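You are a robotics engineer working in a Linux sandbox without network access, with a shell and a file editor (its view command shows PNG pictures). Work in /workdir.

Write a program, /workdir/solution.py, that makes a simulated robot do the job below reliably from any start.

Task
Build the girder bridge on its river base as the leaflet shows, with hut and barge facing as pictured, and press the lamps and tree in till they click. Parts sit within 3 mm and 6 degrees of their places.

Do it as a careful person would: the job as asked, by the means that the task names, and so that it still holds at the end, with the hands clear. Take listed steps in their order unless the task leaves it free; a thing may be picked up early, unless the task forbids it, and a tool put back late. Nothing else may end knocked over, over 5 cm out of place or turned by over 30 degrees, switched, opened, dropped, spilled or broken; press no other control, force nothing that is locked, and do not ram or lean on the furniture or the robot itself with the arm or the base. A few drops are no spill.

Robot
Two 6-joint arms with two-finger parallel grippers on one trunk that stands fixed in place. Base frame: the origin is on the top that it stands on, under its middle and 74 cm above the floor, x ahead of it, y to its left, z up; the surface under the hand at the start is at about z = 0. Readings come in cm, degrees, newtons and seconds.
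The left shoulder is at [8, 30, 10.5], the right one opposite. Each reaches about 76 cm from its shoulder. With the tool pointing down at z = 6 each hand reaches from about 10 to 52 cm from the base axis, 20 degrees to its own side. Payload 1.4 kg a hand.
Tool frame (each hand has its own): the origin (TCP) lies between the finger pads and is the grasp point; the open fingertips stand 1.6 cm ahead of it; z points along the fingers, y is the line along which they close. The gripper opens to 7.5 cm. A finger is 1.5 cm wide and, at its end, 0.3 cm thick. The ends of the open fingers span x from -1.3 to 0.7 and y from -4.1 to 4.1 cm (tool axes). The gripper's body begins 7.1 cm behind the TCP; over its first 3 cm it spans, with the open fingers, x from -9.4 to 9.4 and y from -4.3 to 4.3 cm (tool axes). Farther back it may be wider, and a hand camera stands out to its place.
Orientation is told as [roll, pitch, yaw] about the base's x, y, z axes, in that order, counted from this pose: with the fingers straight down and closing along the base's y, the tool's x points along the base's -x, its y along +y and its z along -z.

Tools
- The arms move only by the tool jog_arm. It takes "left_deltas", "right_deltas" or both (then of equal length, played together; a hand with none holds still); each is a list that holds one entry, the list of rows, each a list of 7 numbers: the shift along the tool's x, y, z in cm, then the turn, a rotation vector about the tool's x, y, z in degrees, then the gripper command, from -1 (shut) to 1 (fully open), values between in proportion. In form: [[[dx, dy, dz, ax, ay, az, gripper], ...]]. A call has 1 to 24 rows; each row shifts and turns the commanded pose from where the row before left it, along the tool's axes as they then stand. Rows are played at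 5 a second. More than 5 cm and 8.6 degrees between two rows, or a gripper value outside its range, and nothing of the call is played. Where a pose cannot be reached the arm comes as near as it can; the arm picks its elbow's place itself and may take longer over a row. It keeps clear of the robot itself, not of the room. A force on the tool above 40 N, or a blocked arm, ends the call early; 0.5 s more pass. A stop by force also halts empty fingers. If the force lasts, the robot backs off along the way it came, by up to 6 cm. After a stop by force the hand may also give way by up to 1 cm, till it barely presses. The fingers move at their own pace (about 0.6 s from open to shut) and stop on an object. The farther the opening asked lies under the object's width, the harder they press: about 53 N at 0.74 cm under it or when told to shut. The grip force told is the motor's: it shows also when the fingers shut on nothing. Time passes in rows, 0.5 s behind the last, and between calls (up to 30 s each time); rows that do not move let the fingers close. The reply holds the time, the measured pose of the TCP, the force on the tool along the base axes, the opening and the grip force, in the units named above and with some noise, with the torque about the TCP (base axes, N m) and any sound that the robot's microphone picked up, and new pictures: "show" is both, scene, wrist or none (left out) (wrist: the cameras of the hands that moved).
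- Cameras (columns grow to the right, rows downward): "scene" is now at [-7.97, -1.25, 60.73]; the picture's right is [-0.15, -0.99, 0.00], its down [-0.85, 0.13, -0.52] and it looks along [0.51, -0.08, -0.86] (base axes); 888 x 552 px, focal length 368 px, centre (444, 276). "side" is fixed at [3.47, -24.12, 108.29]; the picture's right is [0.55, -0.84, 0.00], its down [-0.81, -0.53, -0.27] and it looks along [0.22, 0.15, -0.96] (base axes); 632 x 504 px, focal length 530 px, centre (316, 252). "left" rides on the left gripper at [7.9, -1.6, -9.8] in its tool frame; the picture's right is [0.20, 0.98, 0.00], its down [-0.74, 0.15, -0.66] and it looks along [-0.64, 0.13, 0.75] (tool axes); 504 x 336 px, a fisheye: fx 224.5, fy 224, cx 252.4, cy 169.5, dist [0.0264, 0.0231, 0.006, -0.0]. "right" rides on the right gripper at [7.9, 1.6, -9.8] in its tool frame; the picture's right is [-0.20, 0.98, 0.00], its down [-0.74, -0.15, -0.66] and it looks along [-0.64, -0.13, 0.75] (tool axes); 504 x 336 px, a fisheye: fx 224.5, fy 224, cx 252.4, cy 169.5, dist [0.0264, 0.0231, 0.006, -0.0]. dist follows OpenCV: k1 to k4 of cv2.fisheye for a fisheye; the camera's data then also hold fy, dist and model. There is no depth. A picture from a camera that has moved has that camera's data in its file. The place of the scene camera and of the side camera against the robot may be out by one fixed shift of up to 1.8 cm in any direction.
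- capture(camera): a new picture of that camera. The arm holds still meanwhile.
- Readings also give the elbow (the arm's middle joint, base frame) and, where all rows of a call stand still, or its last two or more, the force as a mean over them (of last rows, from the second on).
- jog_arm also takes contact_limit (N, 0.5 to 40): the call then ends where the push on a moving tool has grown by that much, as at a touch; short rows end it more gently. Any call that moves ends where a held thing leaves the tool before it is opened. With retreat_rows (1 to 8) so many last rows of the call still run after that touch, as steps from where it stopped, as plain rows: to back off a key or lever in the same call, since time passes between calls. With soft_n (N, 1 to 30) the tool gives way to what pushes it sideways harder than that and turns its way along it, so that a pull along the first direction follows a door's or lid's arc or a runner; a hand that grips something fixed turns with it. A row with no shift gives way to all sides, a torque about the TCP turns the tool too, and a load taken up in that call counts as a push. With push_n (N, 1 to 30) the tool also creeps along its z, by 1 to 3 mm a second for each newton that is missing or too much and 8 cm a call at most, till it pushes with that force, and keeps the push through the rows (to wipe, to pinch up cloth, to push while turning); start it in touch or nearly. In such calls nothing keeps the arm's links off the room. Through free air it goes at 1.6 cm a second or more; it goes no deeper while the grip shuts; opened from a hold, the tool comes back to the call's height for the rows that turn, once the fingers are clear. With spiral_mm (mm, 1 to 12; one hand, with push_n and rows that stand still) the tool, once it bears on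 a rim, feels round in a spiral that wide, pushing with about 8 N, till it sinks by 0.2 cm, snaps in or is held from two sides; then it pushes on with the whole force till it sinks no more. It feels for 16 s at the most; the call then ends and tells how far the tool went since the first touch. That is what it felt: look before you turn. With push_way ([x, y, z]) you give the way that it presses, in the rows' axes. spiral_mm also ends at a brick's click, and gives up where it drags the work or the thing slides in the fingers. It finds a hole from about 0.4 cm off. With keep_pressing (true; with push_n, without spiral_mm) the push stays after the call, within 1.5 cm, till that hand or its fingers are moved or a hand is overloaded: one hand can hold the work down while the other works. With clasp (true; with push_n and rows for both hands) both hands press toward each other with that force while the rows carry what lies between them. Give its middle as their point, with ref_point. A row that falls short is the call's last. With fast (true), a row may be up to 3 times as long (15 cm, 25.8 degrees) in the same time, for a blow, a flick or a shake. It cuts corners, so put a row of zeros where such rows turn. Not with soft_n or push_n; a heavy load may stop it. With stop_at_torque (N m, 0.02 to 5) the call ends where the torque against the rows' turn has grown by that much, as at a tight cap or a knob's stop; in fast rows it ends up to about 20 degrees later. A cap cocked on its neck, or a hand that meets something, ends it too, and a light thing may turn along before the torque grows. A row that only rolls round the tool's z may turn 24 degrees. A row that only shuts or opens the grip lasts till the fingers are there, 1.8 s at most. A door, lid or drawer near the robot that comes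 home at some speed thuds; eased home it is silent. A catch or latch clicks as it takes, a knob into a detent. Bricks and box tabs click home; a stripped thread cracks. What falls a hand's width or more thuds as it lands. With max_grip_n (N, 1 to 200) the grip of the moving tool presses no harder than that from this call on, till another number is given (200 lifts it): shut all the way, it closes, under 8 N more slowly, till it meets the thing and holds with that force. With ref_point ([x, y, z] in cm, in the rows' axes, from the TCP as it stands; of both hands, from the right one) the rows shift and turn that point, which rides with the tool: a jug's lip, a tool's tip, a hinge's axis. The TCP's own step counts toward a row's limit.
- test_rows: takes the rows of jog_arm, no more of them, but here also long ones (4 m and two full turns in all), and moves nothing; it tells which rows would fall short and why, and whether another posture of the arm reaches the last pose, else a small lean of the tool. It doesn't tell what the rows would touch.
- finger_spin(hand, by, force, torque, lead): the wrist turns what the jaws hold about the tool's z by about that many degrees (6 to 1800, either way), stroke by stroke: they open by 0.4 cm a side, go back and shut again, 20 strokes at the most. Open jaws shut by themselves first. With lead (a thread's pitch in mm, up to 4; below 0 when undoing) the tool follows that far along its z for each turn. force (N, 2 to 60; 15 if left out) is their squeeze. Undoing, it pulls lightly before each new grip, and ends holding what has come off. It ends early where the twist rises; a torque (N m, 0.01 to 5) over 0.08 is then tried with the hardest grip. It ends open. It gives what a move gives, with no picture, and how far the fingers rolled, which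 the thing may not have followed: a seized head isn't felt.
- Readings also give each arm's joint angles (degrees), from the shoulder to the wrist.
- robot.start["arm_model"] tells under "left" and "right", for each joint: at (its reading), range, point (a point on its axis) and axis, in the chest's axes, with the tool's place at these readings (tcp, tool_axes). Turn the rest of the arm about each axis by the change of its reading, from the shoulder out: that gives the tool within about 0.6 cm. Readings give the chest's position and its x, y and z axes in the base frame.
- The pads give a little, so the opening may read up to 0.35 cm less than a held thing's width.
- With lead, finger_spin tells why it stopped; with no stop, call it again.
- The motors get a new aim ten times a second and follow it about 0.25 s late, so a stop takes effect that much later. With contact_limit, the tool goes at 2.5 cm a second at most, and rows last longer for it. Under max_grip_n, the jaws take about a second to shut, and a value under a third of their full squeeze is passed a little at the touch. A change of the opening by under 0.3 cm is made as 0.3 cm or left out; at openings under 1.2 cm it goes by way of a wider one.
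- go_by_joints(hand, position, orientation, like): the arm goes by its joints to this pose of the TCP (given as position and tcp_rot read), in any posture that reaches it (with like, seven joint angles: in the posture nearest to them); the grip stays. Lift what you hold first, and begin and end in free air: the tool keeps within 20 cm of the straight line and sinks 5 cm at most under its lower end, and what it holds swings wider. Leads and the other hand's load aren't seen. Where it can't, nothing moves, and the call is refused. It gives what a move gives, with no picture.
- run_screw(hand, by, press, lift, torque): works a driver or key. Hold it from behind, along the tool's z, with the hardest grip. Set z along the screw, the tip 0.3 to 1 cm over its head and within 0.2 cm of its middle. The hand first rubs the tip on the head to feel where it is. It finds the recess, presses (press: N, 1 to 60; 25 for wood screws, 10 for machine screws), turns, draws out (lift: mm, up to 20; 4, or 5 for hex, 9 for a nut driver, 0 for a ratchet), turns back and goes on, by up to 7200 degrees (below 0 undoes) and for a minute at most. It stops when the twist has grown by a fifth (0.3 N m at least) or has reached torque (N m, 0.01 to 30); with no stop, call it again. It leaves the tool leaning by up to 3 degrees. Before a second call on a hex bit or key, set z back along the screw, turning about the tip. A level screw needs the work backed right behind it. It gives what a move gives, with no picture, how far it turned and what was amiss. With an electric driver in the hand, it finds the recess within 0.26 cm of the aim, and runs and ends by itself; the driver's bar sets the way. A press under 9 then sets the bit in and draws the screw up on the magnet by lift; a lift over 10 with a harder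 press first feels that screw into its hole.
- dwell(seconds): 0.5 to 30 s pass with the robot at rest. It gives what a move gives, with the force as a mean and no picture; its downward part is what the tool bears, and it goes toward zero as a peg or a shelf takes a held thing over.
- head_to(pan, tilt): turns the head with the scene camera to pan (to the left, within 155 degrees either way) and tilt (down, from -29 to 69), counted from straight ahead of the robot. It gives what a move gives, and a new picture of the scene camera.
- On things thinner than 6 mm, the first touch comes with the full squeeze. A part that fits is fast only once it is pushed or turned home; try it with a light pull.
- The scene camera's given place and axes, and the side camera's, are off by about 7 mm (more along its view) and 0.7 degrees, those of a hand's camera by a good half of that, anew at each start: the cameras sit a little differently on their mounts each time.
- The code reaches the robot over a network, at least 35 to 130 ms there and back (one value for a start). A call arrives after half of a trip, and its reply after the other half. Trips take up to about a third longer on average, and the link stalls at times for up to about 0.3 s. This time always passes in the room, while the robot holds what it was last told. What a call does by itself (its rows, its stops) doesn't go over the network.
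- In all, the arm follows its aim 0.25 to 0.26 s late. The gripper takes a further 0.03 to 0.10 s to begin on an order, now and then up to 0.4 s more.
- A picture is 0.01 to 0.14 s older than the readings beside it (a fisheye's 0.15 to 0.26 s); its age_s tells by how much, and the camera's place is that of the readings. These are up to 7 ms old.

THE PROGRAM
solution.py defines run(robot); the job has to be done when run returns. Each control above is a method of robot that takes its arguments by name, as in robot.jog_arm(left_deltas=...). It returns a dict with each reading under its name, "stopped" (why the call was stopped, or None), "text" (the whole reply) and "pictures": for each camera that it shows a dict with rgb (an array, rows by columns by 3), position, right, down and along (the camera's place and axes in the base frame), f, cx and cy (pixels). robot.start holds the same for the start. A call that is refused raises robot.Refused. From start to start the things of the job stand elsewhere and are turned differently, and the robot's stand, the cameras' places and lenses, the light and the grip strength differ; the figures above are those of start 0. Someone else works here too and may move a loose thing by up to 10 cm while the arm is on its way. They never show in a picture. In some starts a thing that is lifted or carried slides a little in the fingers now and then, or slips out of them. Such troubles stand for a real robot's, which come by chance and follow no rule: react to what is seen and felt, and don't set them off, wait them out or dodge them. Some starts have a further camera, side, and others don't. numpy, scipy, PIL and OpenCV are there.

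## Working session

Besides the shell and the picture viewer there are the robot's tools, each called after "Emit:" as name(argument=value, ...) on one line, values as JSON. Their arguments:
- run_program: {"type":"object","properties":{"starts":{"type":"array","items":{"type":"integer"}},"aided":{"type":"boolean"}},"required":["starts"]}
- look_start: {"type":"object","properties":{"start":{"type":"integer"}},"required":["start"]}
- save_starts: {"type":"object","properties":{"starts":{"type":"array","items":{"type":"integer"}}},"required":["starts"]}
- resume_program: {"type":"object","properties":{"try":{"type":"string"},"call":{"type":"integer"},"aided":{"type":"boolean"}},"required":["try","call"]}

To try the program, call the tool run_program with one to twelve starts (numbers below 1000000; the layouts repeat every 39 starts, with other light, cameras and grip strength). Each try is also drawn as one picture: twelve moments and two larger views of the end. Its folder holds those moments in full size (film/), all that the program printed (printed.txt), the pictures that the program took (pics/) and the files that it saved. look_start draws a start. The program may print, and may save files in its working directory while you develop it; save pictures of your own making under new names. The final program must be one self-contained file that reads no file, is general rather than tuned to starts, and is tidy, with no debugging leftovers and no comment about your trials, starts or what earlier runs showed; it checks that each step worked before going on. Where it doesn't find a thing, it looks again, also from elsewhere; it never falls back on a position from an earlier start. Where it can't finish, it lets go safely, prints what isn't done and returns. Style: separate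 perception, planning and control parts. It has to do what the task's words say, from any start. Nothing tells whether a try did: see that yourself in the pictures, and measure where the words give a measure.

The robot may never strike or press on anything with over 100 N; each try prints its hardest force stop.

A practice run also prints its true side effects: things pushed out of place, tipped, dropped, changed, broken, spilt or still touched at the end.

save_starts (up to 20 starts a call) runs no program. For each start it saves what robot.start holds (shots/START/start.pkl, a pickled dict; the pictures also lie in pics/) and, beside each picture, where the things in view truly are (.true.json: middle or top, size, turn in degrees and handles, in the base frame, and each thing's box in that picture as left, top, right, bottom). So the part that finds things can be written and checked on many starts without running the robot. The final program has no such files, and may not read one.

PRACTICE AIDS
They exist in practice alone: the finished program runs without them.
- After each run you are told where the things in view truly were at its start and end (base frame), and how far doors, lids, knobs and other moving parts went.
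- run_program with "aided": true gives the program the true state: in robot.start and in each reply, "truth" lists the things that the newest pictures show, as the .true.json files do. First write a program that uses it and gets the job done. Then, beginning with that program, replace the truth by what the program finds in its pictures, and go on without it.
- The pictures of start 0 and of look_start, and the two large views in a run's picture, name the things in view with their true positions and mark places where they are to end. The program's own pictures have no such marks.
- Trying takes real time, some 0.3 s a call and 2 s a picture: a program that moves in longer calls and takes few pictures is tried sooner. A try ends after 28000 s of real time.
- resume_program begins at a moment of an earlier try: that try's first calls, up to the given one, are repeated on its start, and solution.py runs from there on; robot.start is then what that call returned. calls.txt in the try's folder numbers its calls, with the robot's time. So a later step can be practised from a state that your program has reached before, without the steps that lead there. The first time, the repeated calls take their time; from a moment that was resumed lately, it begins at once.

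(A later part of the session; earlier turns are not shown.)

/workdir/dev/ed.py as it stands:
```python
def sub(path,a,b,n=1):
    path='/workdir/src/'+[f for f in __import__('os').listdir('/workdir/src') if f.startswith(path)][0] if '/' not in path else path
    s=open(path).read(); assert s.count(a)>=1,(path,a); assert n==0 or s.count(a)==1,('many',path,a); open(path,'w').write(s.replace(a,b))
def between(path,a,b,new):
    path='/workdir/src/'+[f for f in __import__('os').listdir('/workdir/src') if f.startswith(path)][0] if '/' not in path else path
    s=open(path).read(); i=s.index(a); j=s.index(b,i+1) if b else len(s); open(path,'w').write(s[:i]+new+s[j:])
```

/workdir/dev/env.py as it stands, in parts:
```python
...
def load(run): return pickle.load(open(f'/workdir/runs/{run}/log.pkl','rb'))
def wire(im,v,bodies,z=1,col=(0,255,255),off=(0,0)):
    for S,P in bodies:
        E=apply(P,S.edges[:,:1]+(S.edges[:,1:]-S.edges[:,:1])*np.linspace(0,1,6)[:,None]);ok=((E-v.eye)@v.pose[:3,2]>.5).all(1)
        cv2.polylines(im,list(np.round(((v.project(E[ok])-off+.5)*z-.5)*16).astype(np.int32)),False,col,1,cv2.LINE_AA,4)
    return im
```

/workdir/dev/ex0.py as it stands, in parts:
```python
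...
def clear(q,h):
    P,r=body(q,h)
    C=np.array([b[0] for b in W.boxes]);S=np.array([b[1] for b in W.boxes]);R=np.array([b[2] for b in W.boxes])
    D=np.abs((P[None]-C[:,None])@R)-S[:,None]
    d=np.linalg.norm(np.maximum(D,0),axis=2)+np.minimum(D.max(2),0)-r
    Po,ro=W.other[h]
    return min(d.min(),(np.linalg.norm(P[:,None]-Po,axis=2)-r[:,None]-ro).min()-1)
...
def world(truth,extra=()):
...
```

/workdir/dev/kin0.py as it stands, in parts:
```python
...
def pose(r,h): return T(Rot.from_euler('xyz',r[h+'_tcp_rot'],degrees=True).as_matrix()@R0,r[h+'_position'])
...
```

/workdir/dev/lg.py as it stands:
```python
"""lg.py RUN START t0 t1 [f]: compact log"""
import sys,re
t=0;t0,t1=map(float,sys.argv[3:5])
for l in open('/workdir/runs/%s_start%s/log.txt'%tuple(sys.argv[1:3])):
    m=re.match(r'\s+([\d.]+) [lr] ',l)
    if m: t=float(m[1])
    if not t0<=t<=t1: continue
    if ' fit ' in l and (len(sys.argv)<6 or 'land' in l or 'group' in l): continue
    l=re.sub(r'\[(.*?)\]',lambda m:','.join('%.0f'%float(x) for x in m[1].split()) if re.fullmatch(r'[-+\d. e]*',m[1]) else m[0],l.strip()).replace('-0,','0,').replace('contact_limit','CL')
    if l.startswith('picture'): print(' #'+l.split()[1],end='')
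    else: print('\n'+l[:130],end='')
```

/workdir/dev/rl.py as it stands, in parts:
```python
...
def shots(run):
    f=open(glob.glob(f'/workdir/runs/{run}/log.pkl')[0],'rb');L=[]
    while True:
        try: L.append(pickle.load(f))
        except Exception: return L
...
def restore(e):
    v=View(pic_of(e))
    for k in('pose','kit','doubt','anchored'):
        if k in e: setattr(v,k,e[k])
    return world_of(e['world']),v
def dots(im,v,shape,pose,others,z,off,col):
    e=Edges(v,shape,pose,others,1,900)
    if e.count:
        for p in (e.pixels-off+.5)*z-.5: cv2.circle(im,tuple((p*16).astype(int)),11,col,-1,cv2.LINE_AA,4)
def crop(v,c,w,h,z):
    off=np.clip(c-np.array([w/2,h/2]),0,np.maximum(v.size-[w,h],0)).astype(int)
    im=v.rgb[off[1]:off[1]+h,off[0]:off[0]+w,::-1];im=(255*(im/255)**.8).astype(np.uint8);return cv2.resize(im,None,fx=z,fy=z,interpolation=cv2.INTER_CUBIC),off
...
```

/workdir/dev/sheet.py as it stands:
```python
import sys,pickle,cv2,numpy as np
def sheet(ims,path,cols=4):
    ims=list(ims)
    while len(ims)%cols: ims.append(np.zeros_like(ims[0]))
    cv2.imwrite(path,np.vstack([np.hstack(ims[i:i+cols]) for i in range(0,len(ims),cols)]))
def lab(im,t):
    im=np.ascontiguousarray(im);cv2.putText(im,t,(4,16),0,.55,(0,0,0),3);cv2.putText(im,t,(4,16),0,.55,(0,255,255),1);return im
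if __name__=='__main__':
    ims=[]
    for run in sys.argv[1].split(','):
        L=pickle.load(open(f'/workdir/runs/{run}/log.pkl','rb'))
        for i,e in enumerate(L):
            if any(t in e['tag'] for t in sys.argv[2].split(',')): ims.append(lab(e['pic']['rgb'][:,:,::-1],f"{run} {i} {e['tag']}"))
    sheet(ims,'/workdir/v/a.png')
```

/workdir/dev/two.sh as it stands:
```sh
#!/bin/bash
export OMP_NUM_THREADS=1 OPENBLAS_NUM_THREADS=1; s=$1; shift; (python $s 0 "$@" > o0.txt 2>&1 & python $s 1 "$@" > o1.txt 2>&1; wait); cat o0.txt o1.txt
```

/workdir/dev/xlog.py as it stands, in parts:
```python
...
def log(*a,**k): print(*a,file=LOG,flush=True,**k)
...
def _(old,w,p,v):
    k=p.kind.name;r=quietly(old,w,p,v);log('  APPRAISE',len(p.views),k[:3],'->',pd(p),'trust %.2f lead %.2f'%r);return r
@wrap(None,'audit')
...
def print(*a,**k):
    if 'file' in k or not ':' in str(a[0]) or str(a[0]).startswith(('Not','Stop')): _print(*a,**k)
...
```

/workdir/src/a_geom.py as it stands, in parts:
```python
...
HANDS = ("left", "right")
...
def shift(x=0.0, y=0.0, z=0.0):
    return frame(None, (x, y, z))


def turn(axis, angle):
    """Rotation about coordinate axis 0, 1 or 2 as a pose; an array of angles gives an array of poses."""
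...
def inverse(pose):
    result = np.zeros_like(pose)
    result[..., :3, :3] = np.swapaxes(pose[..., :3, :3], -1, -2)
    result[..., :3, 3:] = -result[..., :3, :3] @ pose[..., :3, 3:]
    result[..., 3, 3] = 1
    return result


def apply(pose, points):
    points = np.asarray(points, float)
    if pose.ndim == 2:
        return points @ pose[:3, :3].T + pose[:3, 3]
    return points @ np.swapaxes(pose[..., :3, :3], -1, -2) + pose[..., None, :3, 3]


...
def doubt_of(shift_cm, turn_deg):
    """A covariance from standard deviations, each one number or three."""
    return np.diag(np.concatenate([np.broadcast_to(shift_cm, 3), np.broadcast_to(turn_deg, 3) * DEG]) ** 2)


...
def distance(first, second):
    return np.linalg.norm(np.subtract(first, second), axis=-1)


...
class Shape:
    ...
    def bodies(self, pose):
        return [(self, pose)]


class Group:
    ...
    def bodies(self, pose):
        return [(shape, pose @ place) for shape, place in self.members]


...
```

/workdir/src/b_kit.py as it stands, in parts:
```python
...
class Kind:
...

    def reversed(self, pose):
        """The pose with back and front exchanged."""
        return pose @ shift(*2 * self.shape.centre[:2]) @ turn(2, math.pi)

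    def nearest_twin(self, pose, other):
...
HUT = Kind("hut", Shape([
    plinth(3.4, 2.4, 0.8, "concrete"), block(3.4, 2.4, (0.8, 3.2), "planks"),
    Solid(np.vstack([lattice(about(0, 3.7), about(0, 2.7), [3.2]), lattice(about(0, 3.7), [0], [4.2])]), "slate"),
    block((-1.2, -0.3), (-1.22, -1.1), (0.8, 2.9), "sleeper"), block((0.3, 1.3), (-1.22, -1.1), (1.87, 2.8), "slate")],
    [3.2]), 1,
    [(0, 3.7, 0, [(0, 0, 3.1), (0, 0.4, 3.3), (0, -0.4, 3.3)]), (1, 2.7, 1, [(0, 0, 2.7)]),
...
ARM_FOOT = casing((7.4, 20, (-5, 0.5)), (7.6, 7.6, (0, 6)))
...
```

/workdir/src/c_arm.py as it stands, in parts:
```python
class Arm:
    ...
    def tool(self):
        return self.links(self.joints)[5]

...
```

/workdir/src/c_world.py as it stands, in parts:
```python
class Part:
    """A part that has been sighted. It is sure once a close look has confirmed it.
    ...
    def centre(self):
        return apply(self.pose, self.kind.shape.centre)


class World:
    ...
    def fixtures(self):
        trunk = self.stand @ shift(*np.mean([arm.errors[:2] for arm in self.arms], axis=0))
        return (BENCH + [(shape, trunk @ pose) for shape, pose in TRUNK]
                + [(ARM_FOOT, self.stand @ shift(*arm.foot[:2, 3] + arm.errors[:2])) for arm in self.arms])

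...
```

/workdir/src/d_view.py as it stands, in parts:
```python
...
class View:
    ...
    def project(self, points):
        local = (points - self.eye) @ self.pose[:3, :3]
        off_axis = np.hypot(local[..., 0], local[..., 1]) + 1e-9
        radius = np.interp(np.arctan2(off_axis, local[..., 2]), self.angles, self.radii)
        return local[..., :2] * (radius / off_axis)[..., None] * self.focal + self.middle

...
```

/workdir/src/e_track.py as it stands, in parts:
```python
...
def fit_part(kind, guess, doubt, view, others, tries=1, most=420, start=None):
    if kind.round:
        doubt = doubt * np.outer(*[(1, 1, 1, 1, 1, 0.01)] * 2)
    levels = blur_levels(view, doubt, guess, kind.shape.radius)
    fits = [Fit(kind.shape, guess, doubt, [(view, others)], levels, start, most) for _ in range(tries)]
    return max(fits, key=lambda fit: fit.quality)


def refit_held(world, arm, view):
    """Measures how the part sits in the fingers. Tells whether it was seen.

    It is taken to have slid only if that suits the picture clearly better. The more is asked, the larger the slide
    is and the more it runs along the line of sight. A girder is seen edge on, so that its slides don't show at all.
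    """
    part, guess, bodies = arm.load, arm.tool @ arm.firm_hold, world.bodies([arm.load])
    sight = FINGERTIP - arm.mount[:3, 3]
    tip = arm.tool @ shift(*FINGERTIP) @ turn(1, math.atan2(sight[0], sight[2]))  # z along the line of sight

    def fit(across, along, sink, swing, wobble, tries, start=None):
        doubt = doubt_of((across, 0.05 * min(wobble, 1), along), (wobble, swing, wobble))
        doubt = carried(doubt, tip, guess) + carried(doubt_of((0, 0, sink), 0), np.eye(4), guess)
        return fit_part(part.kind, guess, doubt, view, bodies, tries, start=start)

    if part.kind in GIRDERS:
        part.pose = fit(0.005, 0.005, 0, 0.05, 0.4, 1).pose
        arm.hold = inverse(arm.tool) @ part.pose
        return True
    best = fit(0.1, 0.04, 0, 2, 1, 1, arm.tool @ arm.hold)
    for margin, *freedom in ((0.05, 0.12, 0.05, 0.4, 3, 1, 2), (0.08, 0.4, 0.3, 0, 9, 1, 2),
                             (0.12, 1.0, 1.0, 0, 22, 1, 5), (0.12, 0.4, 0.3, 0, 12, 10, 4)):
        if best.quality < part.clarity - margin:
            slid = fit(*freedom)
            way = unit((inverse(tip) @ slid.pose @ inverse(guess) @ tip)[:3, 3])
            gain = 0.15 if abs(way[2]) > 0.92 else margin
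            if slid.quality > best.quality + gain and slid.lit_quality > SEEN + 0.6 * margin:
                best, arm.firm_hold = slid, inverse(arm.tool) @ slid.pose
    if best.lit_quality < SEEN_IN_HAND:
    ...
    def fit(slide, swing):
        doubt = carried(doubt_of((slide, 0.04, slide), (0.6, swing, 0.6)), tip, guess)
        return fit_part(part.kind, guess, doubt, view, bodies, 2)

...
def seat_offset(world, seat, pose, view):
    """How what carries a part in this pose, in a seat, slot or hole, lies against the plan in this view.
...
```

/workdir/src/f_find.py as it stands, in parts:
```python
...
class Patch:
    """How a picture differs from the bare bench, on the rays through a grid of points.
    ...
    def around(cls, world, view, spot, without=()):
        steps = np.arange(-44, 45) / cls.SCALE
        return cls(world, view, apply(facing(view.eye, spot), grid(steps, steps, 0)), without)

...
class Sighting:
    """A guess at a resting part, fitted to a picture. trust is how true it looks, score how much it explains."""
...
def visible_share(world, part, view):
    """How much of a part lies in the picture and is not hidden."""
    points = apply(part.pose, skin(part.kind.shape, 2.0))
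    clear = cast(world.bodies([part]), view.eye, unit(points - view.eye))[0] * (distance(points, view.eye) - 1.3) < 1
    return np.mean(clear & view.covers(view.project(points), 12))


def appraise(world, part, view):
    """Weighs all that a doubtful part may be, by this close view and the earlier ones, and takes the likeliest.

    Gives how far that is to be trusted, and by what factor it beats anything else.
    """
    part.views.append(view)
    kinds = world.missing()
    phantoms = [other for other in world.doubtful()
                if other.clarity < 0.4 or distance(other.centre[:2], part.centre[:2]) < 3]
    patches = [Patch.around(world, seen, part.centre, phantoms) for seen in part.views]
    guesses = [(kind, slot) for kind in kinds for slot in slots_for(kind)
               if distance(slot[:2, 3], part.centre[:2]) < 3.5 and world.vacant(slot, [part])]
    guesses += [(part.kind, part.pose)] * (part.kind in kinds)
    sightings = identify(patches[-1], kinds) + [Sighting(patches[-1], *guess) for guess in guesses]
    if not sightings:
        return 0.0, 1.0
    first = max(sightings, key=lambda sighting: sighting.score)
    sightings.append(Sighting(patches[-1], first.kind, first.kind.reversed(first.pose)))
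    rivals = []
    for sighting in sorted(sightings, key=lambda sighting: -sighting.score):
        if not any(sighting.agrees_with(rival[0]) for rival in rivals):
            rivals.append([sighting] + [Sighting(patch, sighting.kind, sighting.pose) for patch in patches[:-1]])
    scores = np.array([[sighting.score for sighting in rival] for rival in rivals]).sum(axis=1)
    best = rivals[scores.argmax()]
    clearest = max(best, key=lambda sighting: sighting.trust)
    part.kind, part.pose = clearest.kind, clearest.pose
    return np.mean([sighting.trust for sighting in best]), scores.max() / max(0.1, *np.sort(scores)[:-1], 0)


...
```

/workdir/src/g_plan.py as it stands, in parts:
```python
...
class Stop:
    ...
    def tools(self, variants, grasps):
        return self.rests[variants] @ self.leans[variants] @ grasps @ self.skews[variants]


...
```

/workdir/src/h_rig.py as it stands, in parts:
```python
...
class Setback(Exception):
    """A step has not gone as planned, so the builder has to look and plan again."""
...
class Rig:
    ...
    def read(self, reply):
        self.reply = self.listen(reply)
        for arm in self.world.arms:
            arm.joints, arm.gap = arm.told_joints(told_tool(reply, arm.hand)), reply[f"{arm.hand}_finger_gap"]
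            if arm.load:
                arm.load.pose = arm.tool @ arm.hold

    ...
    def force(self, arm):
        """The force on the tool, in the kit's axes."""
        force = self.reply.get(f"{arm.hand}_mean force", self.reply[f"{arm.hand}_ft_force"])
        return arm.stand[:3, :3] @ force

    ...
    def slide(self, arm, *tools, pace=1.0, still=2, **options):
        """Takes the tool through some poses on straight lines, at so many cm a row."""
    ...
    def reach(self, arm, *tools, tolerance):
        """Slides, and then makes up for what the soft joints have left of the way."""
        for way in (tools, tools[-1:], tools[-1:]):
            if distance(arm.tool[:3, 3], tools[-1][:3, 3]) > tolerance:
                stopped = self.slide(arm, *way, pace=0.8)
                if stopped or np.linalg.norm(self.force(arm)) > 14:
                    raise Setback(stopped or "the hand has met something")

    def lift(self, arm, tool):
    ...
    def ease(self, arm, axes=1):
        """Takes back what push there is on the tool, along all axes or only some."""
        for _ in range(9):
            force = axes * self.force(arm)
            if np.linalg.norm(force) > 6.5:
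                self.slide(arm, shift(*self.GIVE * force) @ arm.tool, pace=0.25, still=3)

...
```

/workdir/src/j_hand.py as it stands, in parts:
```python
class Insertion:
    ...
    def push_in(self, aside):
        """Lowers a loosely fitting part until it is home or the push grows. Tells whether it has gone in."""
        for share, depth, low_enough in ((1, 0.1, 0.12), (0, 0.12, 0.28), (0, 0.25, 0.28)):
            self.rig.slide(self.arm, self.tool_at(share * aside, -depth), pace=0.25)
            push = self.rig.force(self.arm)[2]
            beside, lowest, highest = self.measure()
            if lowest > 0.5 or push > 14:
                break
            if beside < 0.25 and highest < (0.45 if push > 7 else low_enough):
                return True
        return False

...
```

```bash
cd /workdir/dev; cat env.py | head -20; cat > e6.py <<'EOF'
from ed import *
sub('e_','''    best = fit(0.1, 0.04, 0, 2, 1, 1, arm.tool @ arm.hold)
''','''    unchanged = fit_part(part.kind, arm.tool @ arm.hold, doubt_of(0.005, 0.1), view, bodies)
    best = max(unchanged, fit(0.1, 0.04, 0, 2, 1, 1, unchanged.pose), key=lambda option: option.quality)
''')
sub('j_','''        for share, depth, low_enough in ((1, 0.1, 0.12), (0, 0.12, 0.28), (0, 0.25, 0.28)):
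''','''        for share, depth, near, low in ((1, 0.1, 0.25, 0.12), (0, 0.12, 0.4, 0.28), (0, 0.25, 0.4, 0.28)):
''')
sub('j_','''            if beside < 0.25 and highest < (0.45 if push > 7 else low_enough):
''','''            if (beside < near and highest < low) or (push > 7 and beside < 0.25 and highest < 0.45):
''')
sub('h_','''        """Slides, and then makes up for what the soft joints have left of the way."""
        for way in (tools, tools[-1:], tools[-1:]):
            if distance(arm.tool[:3, 3], tools[-1][:3, 3]) > tolerance:
                stopped = self.slide(arm, *way, pace=0.8)
                if stopped or np.linalg.norm(self.force(arm)) > 14:
                    raise Setback(stopped or "the hand has met something")
''','''        """Slides, and makes up for what the soft joints have left of the way, unless a fingertip touches down."""
        for way in (tools, tools[-1:], tools[-1:]):
            if distance(arm.tool[:3, 3], tools[-1][:3, 3]) < tolerance:
                return
            if stopped := self.slide(arm, *way, pace=0.8):
                raise Setback(stopped)
            if np.linalg.norm(self.force(arm)) > 14:
                self.ease(arm)
                if distance(arm.tool[:3, 3], tools[-1][:3, 3]) > 0.4:
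                    raise Setback("the hand has met something")
                return
''')
sub('b_','''    def reversed(self, pose):
        """The pose with back and front exchanged."""
        return pose @ shift(*2 * self.shape.centre[:2]) @ turn(2, math.pi)
''','''    def look_alikes(self, pose):
        """The pose with back and front exchanged and, for a part that is upside down, with top and bottom."""
        reverse = pose @ shift(*2 * self.shape.centre[:2]) @ turn(2, math.pi)
        righted = pose @ shift(z=2 * self.mass_centre[2]) @ turn(0, math.pi)
        return (reverse, righted) if pose[2, 2] < -0.8 else (reverse,)
''')
sub('f_','''    sightings.append(Sighting(patches[-1], first.kind, first.kind.reversed(first.pose)))
''','''    sightings += [Sighting(patches[-1], first.kind, pose) for pose in first.kind.look_alikes(first.pose)]
''')
EOF
python e6.py; cat > t100.py <<'EOF'
from rl import *
L=shots('018_start262')
for i,c in ((11,(-20,16,1)),(202,(-29,-38,1))):
  for rep in range(3):
    w,v=restore(L[i]);p=min([p for p in w.parts],key=lambda p:distance(p.centre,c))
    for q in w.parts: q.clarity=0.6
    r=appraise(w,p,v);print(i,p.kind.name,p.centre.round(1),p.pose[2,2].round(2),np.round(r,2))
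EOF
python t100.py; cat > t101.py <<'EOF'
"""replay grips: lateral foot error of line-up estimates against the hold implied in the socket"""
from rl import *
for d in sorted(glob.glob('/workdir/runs/018_start*'))[int(sys.argv[1])::2][:4]:
    L=shots(d.split('/')[-1]);eps=[];cur=None
    for i,e in enumerate(L):
        if not e['hand']: cur=None;continue
        h=HANDS.index(e['hand']);a=e['world']['arms'][h]
        if a['load'] is None: cur=None;continue
        if cur is None or cur[0]!=(h,a['load']): cur=[(h,a['load'])];eps.append(cur)
        cur.append(i)
    for (h,n),*I in eps:
        if len(I)<4 or I[-1]+5>=len(L): continue
        name,_,_,_,seat=L[I[-1]+4]['world']['parts'][n]
        if not seat or 'girder' in name: continue
        seat=SN[seat];k=seat.kind;a0=L[I[0]]['world']['arms'][h];st=(a0['hold'],a0['firm_hold'],0.62);old=[];new=[]
        for i in I[:14]:
            w,v=restore(L[i]);a=w.arms[h];a.hold,a.firm_hold,a.load.clarity=st;refit_held(w,a,v);st=(a.hold,a.firm_hold,a.load.clarity)
            if 0.85<(a.load.pose-seat.pose)[2,3]<k.lift-0.4 and distance(a.load.pose[:2,3],seat.pose[:2,3])<1: old.append(L[i+1]['world']['arms'][h]['hold']);new.append(a.hold)
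        w,v=restore(L[I[-1]]);a=w.arms[h];T=seat_offset(w,seat,seat.pose,v)@seat.pose
        if old: print(d[-3:],name,len(old),*['%.2f'%(10*np.mean([distance((a.tool@H)[:2,3],T[:2,3]) for H in X])) for X in (old,new)],flush=True)
EOF
time ./two.sh t101.py > t101.txt; awk '{o[$2]+=$4;n[$2]+=$5;c[$2]++} END{for(k in o) print k,c[k],o[k]/c[k],n[k]/c[k]}' t101.txt; awk '($4-$5)^2>0.09' t101.txt
```

```text
import sys,glob;sys.path[:0]=['/workdir/dev','/workdir']
for f in sorted(glob.glob('/workdir/src/*.py')): exec(compile(open(f).read(),f,'exec'))
import pickle,time,kin0
from sheet import sheet,lab
np.set_printoptions(precision=3,suppress=True,linewidth=200,legacy='1.25')
def load(run): return pickle.load(open(f'/workdir/runs/{run}/log.pkl','rb'))
def wire(im,v,bodies,z=1,col=(0,255,255),off=(0,0)):
    for S,P in bodies:
        E=apply(P,S.edges[:,:1]+(S.edges[:,1:]-S.edges[:,:1])*np.linspace(0,1,6)[:,None]);ok=((E-v.eye)@v.pose[:3,2]>.5).all(1)
        cv2.polylines(im,list(np.round(((v.project(E[ok])-off+.5)*z-.5)*16).astype(np.int32)),False,col,1,cv2.LINE_AA,4)
    return im
11 deck [-20.4  16.2   1.6] 1.0 [0.7  1.69]
11 deck [-20.4  16.2   1.6] 1.0 [0.7  1.69]
11 deck [-20.4  16.2   1.6] 1.0 [0.7  1.69]
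202 deck [-29.  -37.8   0.7] -1.0 [0.77 1.7 ]
202 deck [-29.  -37.8   0.7] -1.0 [0.77 1.71]
202 deck [-29.  -37.8   0.7] -1.0 [0.77 1.71]
pier 16 0.75375 0.720625
abutment 16 0.43875 0.43625
deck 24 0.555417 0.550833
tree 7 0.797143 0.795714
footing 16 0.4425 0.399375
lamp 13 0.625385 0.625385
hut 8 0.565 0.56
barge 8 0.8175 0.64125
258 footing 1 1.41 0.96
258 abutment 6 1.04 0.45
241 barge 1 1.32 0.41
245 pier 6 1.67 1.36
256 barge 4 0.61 0.11
259 abutment 4 0.40 0.94
real	1m49.089s
user	3m7.484s
sys	0m3.457s
```

```bash
cd /workdir/dev; f(){ python lg.py 018 $@ | cut -c1-100 | tr '\n' '|' | sed 's/miss //g; s/ gap [0-9.]*//g'; echo; echo; }; f 243 212 262; f 261 264 292; f 258 1160 1182; grep "APPRAISE\|^PLAN\|FOUND" ../runs/018_start245/log.txt | awk '/PLAN/{n++} n<1' | tail -n +38 | sed 's/APPRAISE/A/; s/ trust//; s/ lead//; s/  */ /g' | cut -c1-70 | tr '\n' '|' | cut -c1-3500
```

```text
|212.0 r 5 fast -1,-1,0 F 2,1,0 #19|APPRAISE 1 foo -> deck -22,-31,2 t8 trust 0.72 lead 4.38|APPRAISE 1 foo -> footing -23,-30,2 t83 trust 0.00 lead 1.00|APPRAISE 1 foo -> footing -10,-35,2 t1 trust 0.00 lead 1.00|PLAN left footing footing -11,-18,2 t0 1.3 r(t0 w5.6) r(t0 w5.6) t=212|214.2 r 0  F -2,0,-0|217.8 r 15 fast -2,0,-0 F 2,1,1|219.7 r 5 fast 1,1,1 F 0,1,1 #20|222.0 r 4 0,-1,-0 F 0,0,1 #21|223.6 r 0  F 0,0,2|226.8 r 11 CL 0,0,-1 F 0,0,-2 #22|234.8 r 31 fast 0,0,0 F -3,-3,-1 #23|236.8 r 4 -1,0,-2 F 6,4,0 #24|misfit 2,9,10 -2,-2,9 1,0,-0|239.1 r 5 0,1,1 F 5,4,0 #25|misfit 0,12,13 0,0,13 0,0,0|241.6 r 6 0,0,1 F 5,4,3 #26|misfit 0,0,-0 0,0,-0 0,0,0|243.8 r 2 -2,-1,1 F -5,-4,-2|245.4 r 2 1,2,-2 F 5,3,2|246.4 r 0  F 4,3,1|248.1 r 4 1,1,2 F -5,-4,-1 #27|SEATED left footing #28|AUDIT footing -39,-26,3 t92 0.64 -> 0.25|258.3 r 26 fast 0,2,4 F 1,1,0|261.7 r 14 fast 0,-3,1 F 1,-1,-0|

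|269.6 l 19 fast 0,0,0 F 0,-1,3|276.2 l 24 fast -2,1,-0 F 1,-3,1|277.4 l 0  F 0,4,-1 #30|SETBACK a pose is out of reach|278.9 l 1 0,2,-2 F 1,-6,1 #31|285.1 l 14 fast 0,2,-2 F 0,0,-1|288.5 l 12 fast 0,-1,1 F -1,1,1|289.6 l 0  F -3,2,-0 #32|APPRAISE 1 foo -> footing -24,-41,2 t20 trust 0.76 lead 4.15|PLAN right footing footing -24,-41,2 t20 2.0 l(t10 w5.6) l(t30 w5.6) t=290|291.8 l 0  F 0,-1,0|

|1161.9 l 15 fast 1,2,1 F 0,0,1|1165.7 l 14 fast 0,-1,-0 F 0,0,0 #207|1172.7 r 24 fast -1,0,-2 F 1,0,0 #208|1174.7 l 4 0,0,0 F 5,-3,3 #209 #210|WITNESS r24 0,-2,-3 0,-1,0|misfit 3,8,9 -1,-3,8 0,-1,0|SETBACK a pose is out of reach|1177.4 l 4 CL 0,0,1 F -3,2,-1|1178.4 l 0  F -2,1,-1 #211|PLAN rear middle bowed girder bowed girder 5,0,13 t4 8.3 held l(t30 w0.8) t=1178|

 A 1 bar -> barge [10.8 31.6 2.2] t19 0.57 2.84| A 1 hut -> hut [22.5 27.9 2. ] t2 0.56 1.24| A 2 hut -> hut [22.6 27.9 2. ] t1 0.44 1.17| A 3 hut -> hut [22.6 27.9 2. ] t2 0.49 1.38| A 4 hut -> hut [22.3 28.1 1.9] t3 0.43 1.36| A 2 bar -> barge [10.6 31.6 2.2] t18 0.58 2.98| A 1 abu -> abutment [ 9. -45.7 4.7] t10 0.70 1.61| A 2 bow -> hut [ -0.5 -50.7 2.1] t11 0.19 1.07| FOUND footing [ -5.9 -45.1 1.3] t0 q0.64| FOUND hut [22.3 27.9 2.1] t1 q0.39| A 1 foo -> footing [ -5.9 -45.1 1.3] t0 0.75 2.64| A 1 hut -> hut [22.3 27.9 2.1] t3 0.54 1.02| A 2 hut -> hut [22.4 27.7 2. ] t4 0.34 1.08| FOUND hut [-25.5 -40.8 1.3] t89 q0.52| FOUND hut [-12.2 -29.7 3.2] t10 q0.42| A 1 hut -> hut [-25.4 -40.5 1.2] t87 0.43 1.09| A 2 hut -> hut [-25.4 -40.6 1.2] t91 0.00 0.00| A 1 hut -> hut [-13. -27.9 2.7] t80 0.11 0.78| A 2 hut -> hut [-12.4 -27.9 2.7] t80 0.00 0.00| FOUND hut [22.3 27.9 2.1] t1 q0.46| A 1 hut -> hut [22.3 27.9 2. ] t1 0.57 1.98| A 2 hut -> hut [22.4 27.9 2. ] t1 0.51 1.35| A 3 hut -> hut [22.3 28. 2. ] t1 0.39 1.35|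 FOUND hut [22.3 27.9 2.1] t1 q0.47| A 1 hut -> hut [22.4 27.9 2.1] t2 0.56 1.00| A 2 hut -> hut [22.3 28.1 1.9] t1 0.35 1.00| FOUND hut [22.4 28.1 2. ] t1 q0.44| A 1 hut -> hut [22.3 28.1 2.1] t2 0.56 1.00| A 2 hut -> hut [22.4 28.1 2.1] t1 0.56 1.06| A 3 hut -> hut [22.3 28.2 2.1] t0 0.40 1.11| FOUND hut [-19. -27.6 3. ] t1 q0.66| FOUND hut [-25.6 -40.9 1.4] t89 q0.41| A 1 hut -> hut [-18.1 -27.9 3.1] t2 0.00 0.00| A 1 hut -> hut [-28.1 -40.4 2.1] t9 0.35 1.02| A 2 hut -> hut [-28.1 -40.4 2.1] t9 0.16 1.05| FOUND hut [-15.9 -56.2 1.3] t86 q0.36| A 1 hut -> hut [-19.5 -55.3 2.1] t3 0.22 1.15| FOUND hut [-25.6 -40.7 1.4] t88 q0.33| A 1 hut -> hut [-25.5 -39.6 1.6] t84 0.43 1.27| A 2 hut -> hut [-25.5 -41.7 1.2] t88 0.41 1.19| A 3 hut -> hut [-25.5 -41.9 1.3] t87 0.41 1.08| FOUND hut [ -9.7 -13.6 4.1] t95 q0.29| A 1 hut -> hut [ -9.9 -13.4 4.1] t94 0.10 0.22| FOUND hut [-6.8 6.8 4.5] t90 q0.27| FOUND hut [ 4.8 31.3 2.6] t89 q0.34| FOUND hut [-6.5 -0.8 4.4] t88 q0.26| A 1 hut -> hut [ 4.8 30.8 2.7] t90 0.00 0.00| A 1 hut -> hut [-7.5 6. 4.3] t90 0.00 0.00| A 1 hut -> hut [-7.5 -1.1 4.3] t90 0.00 0.00| A 2 hut -> hut [-7. -0.9 4.3] t89 0.00 0.00| FOUND hut [-14.8 8.4 2.2] t93 q0.41| A 1 hut -> hut [-14.8 8.2 2.2] t97 0.00 0.00| FOUND hut [ -9.3 -39. 2.2] t89 q0.31| A 1 hut -> hut [-11.1 -40.1 2.2] t87 0.23 1.09| FOUND hut [-25.6 -40.2 1.7] t88 q0.40| A 1 hut -> hut [-25.5 -40.4 1.2] t92 0.44 1.07| A 2 hut -> hut [-25.6 -41.6 1.2] t82 0.45 1.37| A 3 hut -> hut [-25.6 -41.6 1.2] t82 0.39 1.23| FOUND hut [ 0.7 -0.8 4. ] t86 q0.26| FOUND hut [0.3 1.4 4.6] t89 q0.28| FOUND hut [-0.2 -6. 4.1] t90 q0.27| A 1 hut -> hut [-2.4 -6.6 3.9] t85 0.32 1.14| A 1 hut -> hut [-1.8 -1.7 4.5] t89 0.36 1.03| A 1 hut -> hut [-1.9 -1.6 4.2] t87 0.30 1.02| A 2 hut -> hut [-2.7 -7.3 4.5] t87 0.31 1.04|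 A 2 hut -> hut [-5.6 -1.9 4.3] t84 0.16 1.05|
```

```bash
cd /workdir/dev; grep "picture\|APPRAISE" ../runs/018_start245/log.txt | awk '/picture/{p=$2" "$3} /-> hut \[ *22/{print p, $2, $(NF-2), $NF}' | tr '\n' '|'; echo; grep -n -B4 -A3 "no free way" ../runs/018_start243/log.txt | cut -c1-120
```

```text
16 left 1 0.56 1.24|17 left 2 0.44 1.17|18 left 3 0.49 1.38|19 left 4 0.43 1.36|26 left 1 0.54 1.02|27 left 2 0.34 1.08|33 left 1 0.57 1.98|34 left 2 0.51 1.35|35 left 3 0.39 1.35|37 left 1 0.56 1.00|38 left 2 0.35 1.00|40 left 1 0.56 1.00|41 left 2 0.56 1.06|42 left 3 0.40 1.11|94 left 1 0.55 2.12|95 left 2 0.53 1.39|96 left 3 0.49 1.27|
248-   331.1 l 11 fast miss [ 0.31 -0.23  0.79] F [0. 1. 0.] gap 7.5
249-    picture 33 left cpu 89
250-      fit land q0.82 n57/0.82 [-1.51  0.   -1.54 -0.01  0.02 -0.01]
251-  APPRAISE 3 foo -> footing [-38.6 -22.9   1.7] t85 trust 0.32 lead 1.04
252:  SETBACK there is no free way
253:  SETBACK there is no free way
254-   346.8 l 15 fast miss [-0.23 -1.24 -1.99] F [-2.  0.  2.] gap 7.5
255-   350.1 l 14 fast miss [-2.14  0.39  2.61] F [-1.  0.  0.] gap 7.5
256-   360.5 l 44 fast miss [ 3.23 -0.17  0.75] F [-0. -0. -0.] gap 7.5
```

```bash
cd /workdir/dev; cat > t102.py <<'EOF'
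from rl import *
L=shots('018_start245');P=[p for p in L[100]['world']['parts'] if p[0]=='hut'][0][1];c=apply(P,HUT.shape.centre);ims=[]
for i in (16,17,18,19,26,27,33,34,35,38,41,42):
    w,v=restore(L[i]);w.parts=[p for p in w.parts if distance(p.centre,c)>3]
    pa=Patch.around(w,v,c);s=Sighting(pa,HUT,P);im,off=crop(v,v.project(c),84,64,4);p=Part(HUT,P)
    dots(im,v,HUT.shape,s.pose,w.bodies(),4,off,(0,0,255))
    ims.append(lab(im,'%d t%.2f q%.2f r%.0f v%.1f'%(i,s.trust,s.quality,distance(v.eye,c),visible_share(w,p,v))))
sheet(ims,'/workdir/v/a.png',4)
EOF
python t102.py
```

```text
(no output)
```

View /workdir/v/a.png

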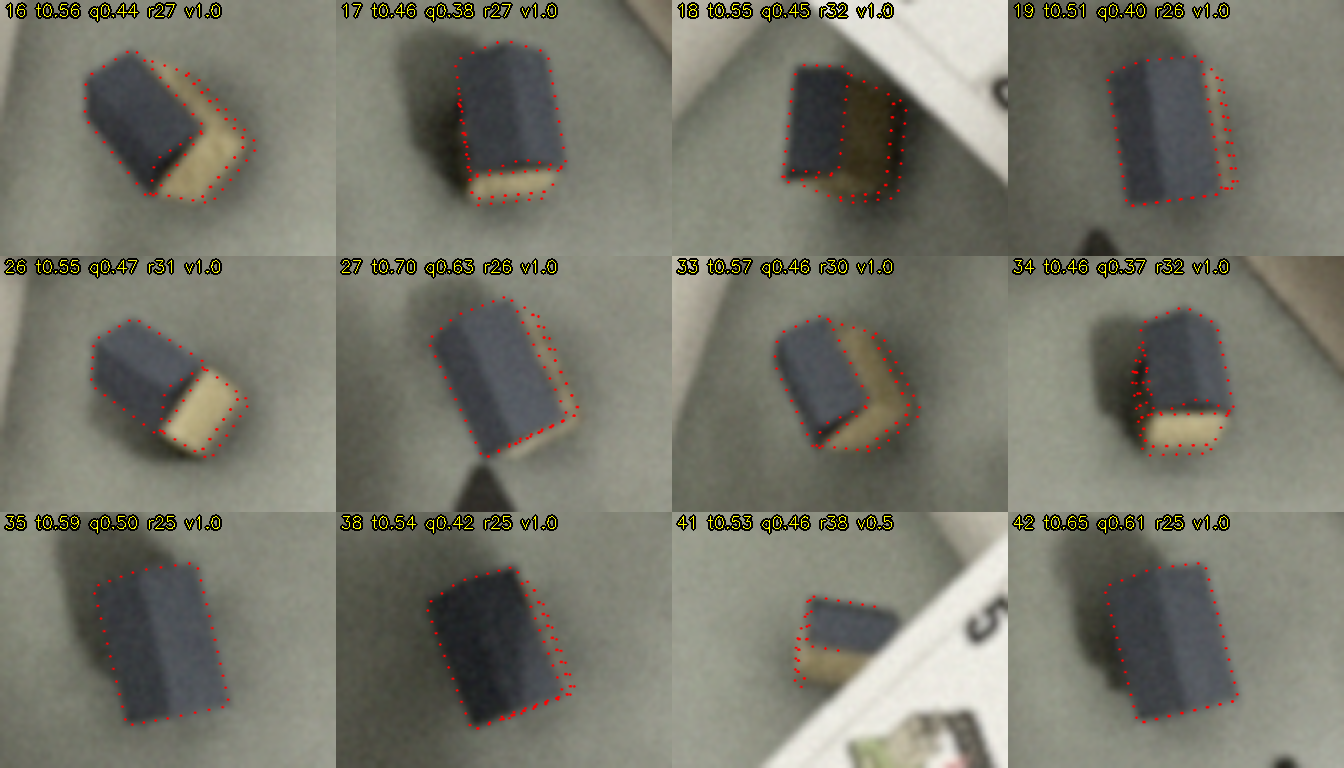

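```bash
cd /workdir/dev; cat > t103.py <<'EOF'
from rl import *
import env
L=shots('018_start245');c=np.array([22.3,28,2])
o=Sighting.__init__;S=[]
def n(self,patch,*a): o(self,patch,*a);S.append((patch.view,self))
Sighting.__init__=n
for I in ((16,17,18,19),(26,27),(33,34,35),(37,38),(40,41,42)):
    p=None
    for i in I:
        w,v=restore(L[i]);q=min(w.parts,key=lambda p:distance(p.centre,c))
        for x in w.parts: x.clarity=.6
        if p: w.parts[w.parts.index(q)]=p
        else: p=q
        S.clear();r=appraise(w,p,v)
        print(i,np.round(r,2),[(round(b.trust,2),round(b.quality,2),*apply(b.pose,HUT.shape.centre).round(1)) for b in [max([s for vv,s in S if vv is u and s.kind is HUT],key=lambda s:s.score) for u in p.views]])
EOF
python t103.py
```

```text
16 [0.56 1.27] [(0.56, 0.45, 22.5, 27.9, 2.0)]
17 [0.44 1.17] [(0.56, 0.45, 22.6, 27.9, 2.0), (0.34, 0.24, 23.0, 28.3, 2.1)]
18 [0.49 1.37] [(0.56, 0.44, 22.6, 27.9, 2.0), (0.35, 0.27, 22.8, 29.1, 2.0), (0.55, 0.44, 22.3, 28.3, 2.0)]
19 [0.43 1.36] [(0.57, 0.45, 22.6, 27.9, 2.0), (0.0, 0.0, 22.3, 28.1, 1.9), (0.56, 0.45, 22.4, 28.3, 1.9), (0.6, 0.5, 22.3, 28.1, 1.9)]
26 [0.54 1.01] [(0.54, 0.47, 22.3, 27.9, 2.1)]
27 [0.34 1.05] [(0.0, 0.0, 22.4, 27.7, 2.0), (0.68, 0.61, 22.4, 27.7, 2.0)]
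33 [0.57 1.98] [(0.57, 0.46, 22.3, 27.9, 2.0)]
34 [0.5  1.36] [(0.57, 0.46, 22.4, 27.9, 2.0), (0.46, 0.39, 22.3, 27.8, 2.0)]
35 [0.39 1.34] [(0.57, 0.46, 22.4, 27.9, 2.0), (0.0, 0.0, 22.3, 28.0, 2.0), (0.61, 0.54, 22.3, 28.0, 2.0)]
37 [0.56 1.  ] [(0.56, 0.46, 22.4, 27.9, 2.1)]
38 [0.35 1.01] [(0.0, 0.0, 22.3, 28.1, 1.9), (0.71, 0.63, 22.3, 28.1, 1.9)]
40 [0.56 1.  ] [(0.56, 0.47, 22.3, 28.1, 2.1)]
41 [0.54 1.06] [(0.56, 0.47, 22.3, 28.1, 2.1), (0.53, 0.46, 22.3, 28.0, 2.1)]
42 [0.4  1.11] [(0.0, 0.0, 22.3, 28.2, 2.1), (0.55, 0.49, 22.3, 28.0, 2.1), (0.65, 0.61, 22.3, 28.2, 2.1)]
```

```bash
cd /workdir/dev; cat > e7.py <<'EOF'
from ed import *
sub('f_','''    patches = [Patch.around(world, seen, part.centre, phantoms) for seen in part.views]
''','''    patches = [Patch.around(world, seen, part.centre, phantoms if seen is view else [*phantoms, *world.arms])
               for seen in part.views]
''')
sub('f_','''    if not sightings:
        return 0.0, 1.0
''','''    taken = [other.centre for other in world.parts if other.sure]
    sightings = [sighting for sighting in sightings
                 if all(distance(apply(sighting.pose, sighting.kind.shape.centre), centre) > 1 for centre in taken)]
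    if not sightings:
        return 0.0, 1.0
''')
EOF
python e7.py; cat > t104.py <<'EOF'
from rl import *
for d in sorted(glob.glob('/workdir/runs/01[568]_start*'))[int(sys.argv[1])::2]:
    chains=[];pic=None
    for l in open(d+'/log.txt'):
        if 'picture' in l: pic=int(l.split()[1])
        m=re.match(r'\s+APPRAISE (\d) \w+ -> (.*?) \[(.*?)\] t\d+ trust ([\d.]+)',l)
        if m:
            rec=(pic,m[2],np.array(m[3].split(),float),float(m[4]));n=int(m[1])
            if n==1: chains.append([rec])
            else:
                o=[c for c in chains if len(c)==n-1]
                if o: min(o,key=lambda c:distance(c[-1][2],rec[2])+0.01*(pic-c[-1][0])).append(rec)
    chains=[c for c in chains if len(c)>1]
    if not chains: continue
    L=shots(d.split('/')[-1]);plans=[(m[1],np.array(m[2].split(),float)) for m in re.finditer(r'PLAN .* (\w+) \[(.*?)\]',open(d+'/log.txt').read())]
    for c in chains[:14]:
        views=[restore(L[r[0]])[1] for r in c[:-1]];w,v=restore(L[c[-1][0]])
        for x in w.parts: x.clarity=.6
        p=min([p for p in w.parts if not p.sure],key=lambda p:distance(p.centre,c[-2][2]));p.views=views;t,lead=appraise(w,p,v)
        real=any(k in p.kind.name and distance(x,p.centre)<1.2 for k,x in plans);n=min(len(c),4)-1
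        print(d[-12:],'real' if real else 'none',n+1,p.kind.name.split()[0],'%.2f %.2f %.2f'%(c[-1][3],t,lead),'ACCEPT' if t>(0.59,0.53,0.49,0.45)[n] and lead>(1.2,1.1,1.05,1)[n] else 'drop' if t<(0.33,0.39,0.43,1)[n] else 'more',c[-1][0],p.centre.round(),flush=True)
EOF
time ./two.sh t104.py > t104.txt; awk '{c[$2" "$8]++} END{for(k in c) print k,c[k]}' t104.txt; awk '($2=="none" && $8!="drop") || ($2=="real" && $8!="ACCEPT")' t104.txt
```

```text
none ACCEPT 7
none more 2
real ACCEPT 69
none drop 51
real drop 1
real more 3
015_start175 real 2 deck 0.59 0.37 8.28 drop 115 [-28. -23.   5.]
015_start175 real 2 deck 0.53 0.52 5.94 more 120 [-28. -23.   4.]
016_start192 none 2 footing 0.39 0.56 1.53 ACCEPT 62 [-12. -29.   4.]
016_start194 none 2 straight 0.61 0.64 2.18 ACCEPT 195 [ -3. -11.   3.]
016_start194 none 2 straight 0.63 0.63 2.53 ACCEPT 187 [ -3. -11.   3.]
016_start194 none 2 straight 0.60 0.62 1.91 ACCEPT 192 [ -3. -11.   3.]
018_start243 none 3 footing 0.32 0.50 1.19 ACCEPT 33 [-39. -23.   2.]
015_start172 none 2 footing 0.30 0.51 1.02 more 18 [-39.   5.   1.]
016_start188 none 2 hut 0.55 0.55 1.33 ACCEPT 19 [-11.  21.   3.]
016_start188 none 2 lamp 0.56 0.56 1.91 ACCEPT 25 [-16.  26.   5.]
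016_start188 none 2 bowed 0.42 0.42 1.55 more 325 [ -3. -51.   2.]
018_start245 real 2 hut 0.34 0.61 1.03 more 27 [22. 28.  2.]
018_start245 real 2 hut 0.35 0.63 1.00 more 38 [22. 28.  2.]
real	0m37.180s
user	1m4.005s
sys	0m2.107s
```

```bash
cd /workdir/dev; grep "picture\|APPRAISE\|FOUND\|AUDIT" ../runs/018_start243/log.txt | awk '/picture/{p=$2} /\[-3[789]/{print p, $0}' | cut -c1-100;  grep "picture\|APPRAISE\|FOUND\|AUDIT\|PLAN" ../runs/016_start192/log.txt | awk '/picture/{p=$2} /foo/{print p, $0}' | cut -c1-110 | tail -12; python rl.py 18_243:33,33p 16_192:62,62p 15_172:18,18p
```

```text
7   FOUND footing [-38.5 -18.3   1.5] t98 q0.55
7   FOUND footing [-38.4 -25.4   1.5] t99 q0.64
14   APPRAISE 1 foo -> footing [-39.  -25.5   3. ] t92 trust 0.66 lead 1.21
28   AUDIT footing [-39.  -25.5   3. ] t92 0.64 -> 0.25
29   APPRAISE 1 foo -> footing [-38.3 -21.9   1.3] t3 trust 0.30 lead 1.18
30   FOUND footing [-38.5 -15.8   1.5] t98 q0.45
30   FOUND footing [-38.5 -23.2   1.5] t99 q0.63
31   APPRAISE 1 foo -> footing [-38.6 -16.3   1.5] t96 trust 0.54 lead 1.01
31   APPRAISE 1 foo -> footing [-38.8 -23.    2.8] t96 trust 0.72 lead 1.07
32   APPRAISE 2 foo -> footing [-38.7 -23.    2.8] t96 trust 0.41 lead 46.34
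33   APPRAISE 3 foo -> footing [-38.6 -22.9   1.7] t85 trust 0.32 lead 1.04
61   APPRAISE 1 foo -> footing [-10.6 -30.6   2.2] t172 trust 0.41 lead 1.31
62   APPRAISE 2 foo -> footing [-12.2 -28.6   3.8] t86 trust 0.39 lead 1.07
63   APPRAISE 2 foo -> footing [-19.4 -17.8   2.3] t89 trust 0.20 lead 20.57
64   APPRAISE 2 foo -> footing [-28.  -17.8   1.5] t92 trust 0.33 lead 1.12
65   APPRAISE 2 foo -> footing [-11.5 -29.3   2.4] t91 trust 0.42 lead 1.04
66   APPRAISE 3 foo -> footing [-13.9 -30.1   2.5] t91 trust 0.39 lead 1.22
67   FOUND footing [-15.  -29.7   2.3] t6 q0.47
67   FOUND footing [-11.9 -29.5   2.2] t177 q0.40
67   FOUND footing [ 11.3 -41.3   1.7] t9 q0.52
68   APPRAISE 1 foo -> footing [ 11.1 -41.3   1.9] t14 trust 0.60 lead 2.07
68 PLAN left footing footing [-13.2 -22.3   2.1] t1 1.4 r(t10 w3.0) r(t10 w3.0) t=726
77 PLAN right footing footing [ 11.1 -41.3   1.9] t14 5.6 r(t34 w5.6) r(t40 w5.6) t=765
```

View /workdir/v/a.png

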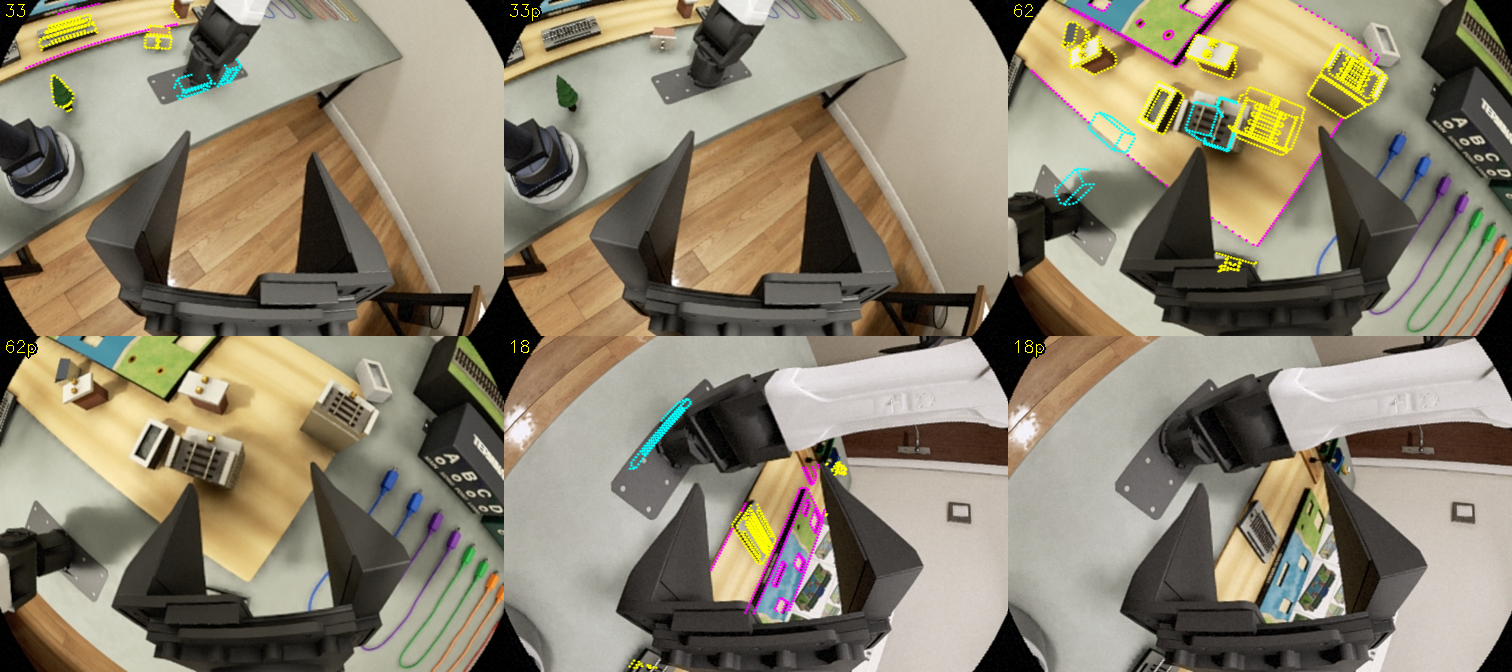

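```bash
cd /workdir/dev; cat > t105.py <<'EOF'
from rl import *
for d in sorted(glob.glob('/workdir/runs/01[5678]_start*')):
    S=pickle.load(open(d+'/end.pkl','rb'))['stand'];o=[]
    for m in re.finditer(r'APPRAISE (\d) \w+ -> (.*?) \[(.*?)\] t(\d+) trust ([\d.]+)',open(d+'/log.txt').read()):
        c=apply(inverse(S),np.array(m[3].split(),float))
        if (c[0]<6 or (c[0]<15 and 16<abs(c[1])<44)) and float(m[5])>0.42: o.append('%s%s(%.0f,%.0f)t%s:%s'%(m[1],m[2][:3],*c[:2],m[4],m[5]))
    if o: print(d[-12:],*o[:8])
ims=[]
for r,i in (('018_start243',14),('018_start243',31),('018_start243',33),('015_start172',18)):
    w,v=restore(shots(r)[i]);b=min([b for b in w.fixtures() if b[0] is ARM_FOOT],key=lambda b:distance(b[1][:3,3],v.eye))
    im,off=crop(v,v.project(b[1][:3,3]),210,140,2.4);ims.append(lab(wire(im,v,[b],2.4,off=off),str(i)))
sheet(ims,'/workdir/v/a.png',2)
EOF
python t105.py
```

```text
015_start171 1pie(12,-19)t0:0.66
015_start175 1dec(4,52)t0:0.64 2dec(9,19)t1:0.61 1dec(3,52)t1:0.59 2dec(3,52)t2:0.61 2dec(9,17)t21:0.59 1dec(9,17)t21:0.54 2dec(9,17)t20:0.53 1dec(9,17)t1:0.71
015_start189 1foo(9,-23)t93:0.57 2foo(9,-26)t91:0.43
015_start190 1foo(3,-35)t92:0.53
016_start176 1pie(14,-24)t2:0.65
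016_start188 1abu(10,-18)t1:0.61
016_start193 1pie(12,-22)t0:0.71 1pie(12,-22)t0:0.70 1pie(12,-22)t0:0.73
016_start200 1dec(6,51)t1:0.59
016_start209 1pie(13,-34)t1:0.67
017_start176 1pie(14,-24)t0:0.79
017_start188 1abu(10,-18)t0:0.63
017_start194 1foo(10,-38)t102:0.44
018_start241 1pie(14,-38)t1:0.60
018_start243 1foo(3,-36)t92:0.66 1foo(4,-26)t96:0.54 1foo(3,-33)t96:0.72
018_start256 1pie(14,-17)t1:0.68
018_start261 1hut(5,28)t88:0.52
018_start266 1abu(11,-19)t0:0.77
```

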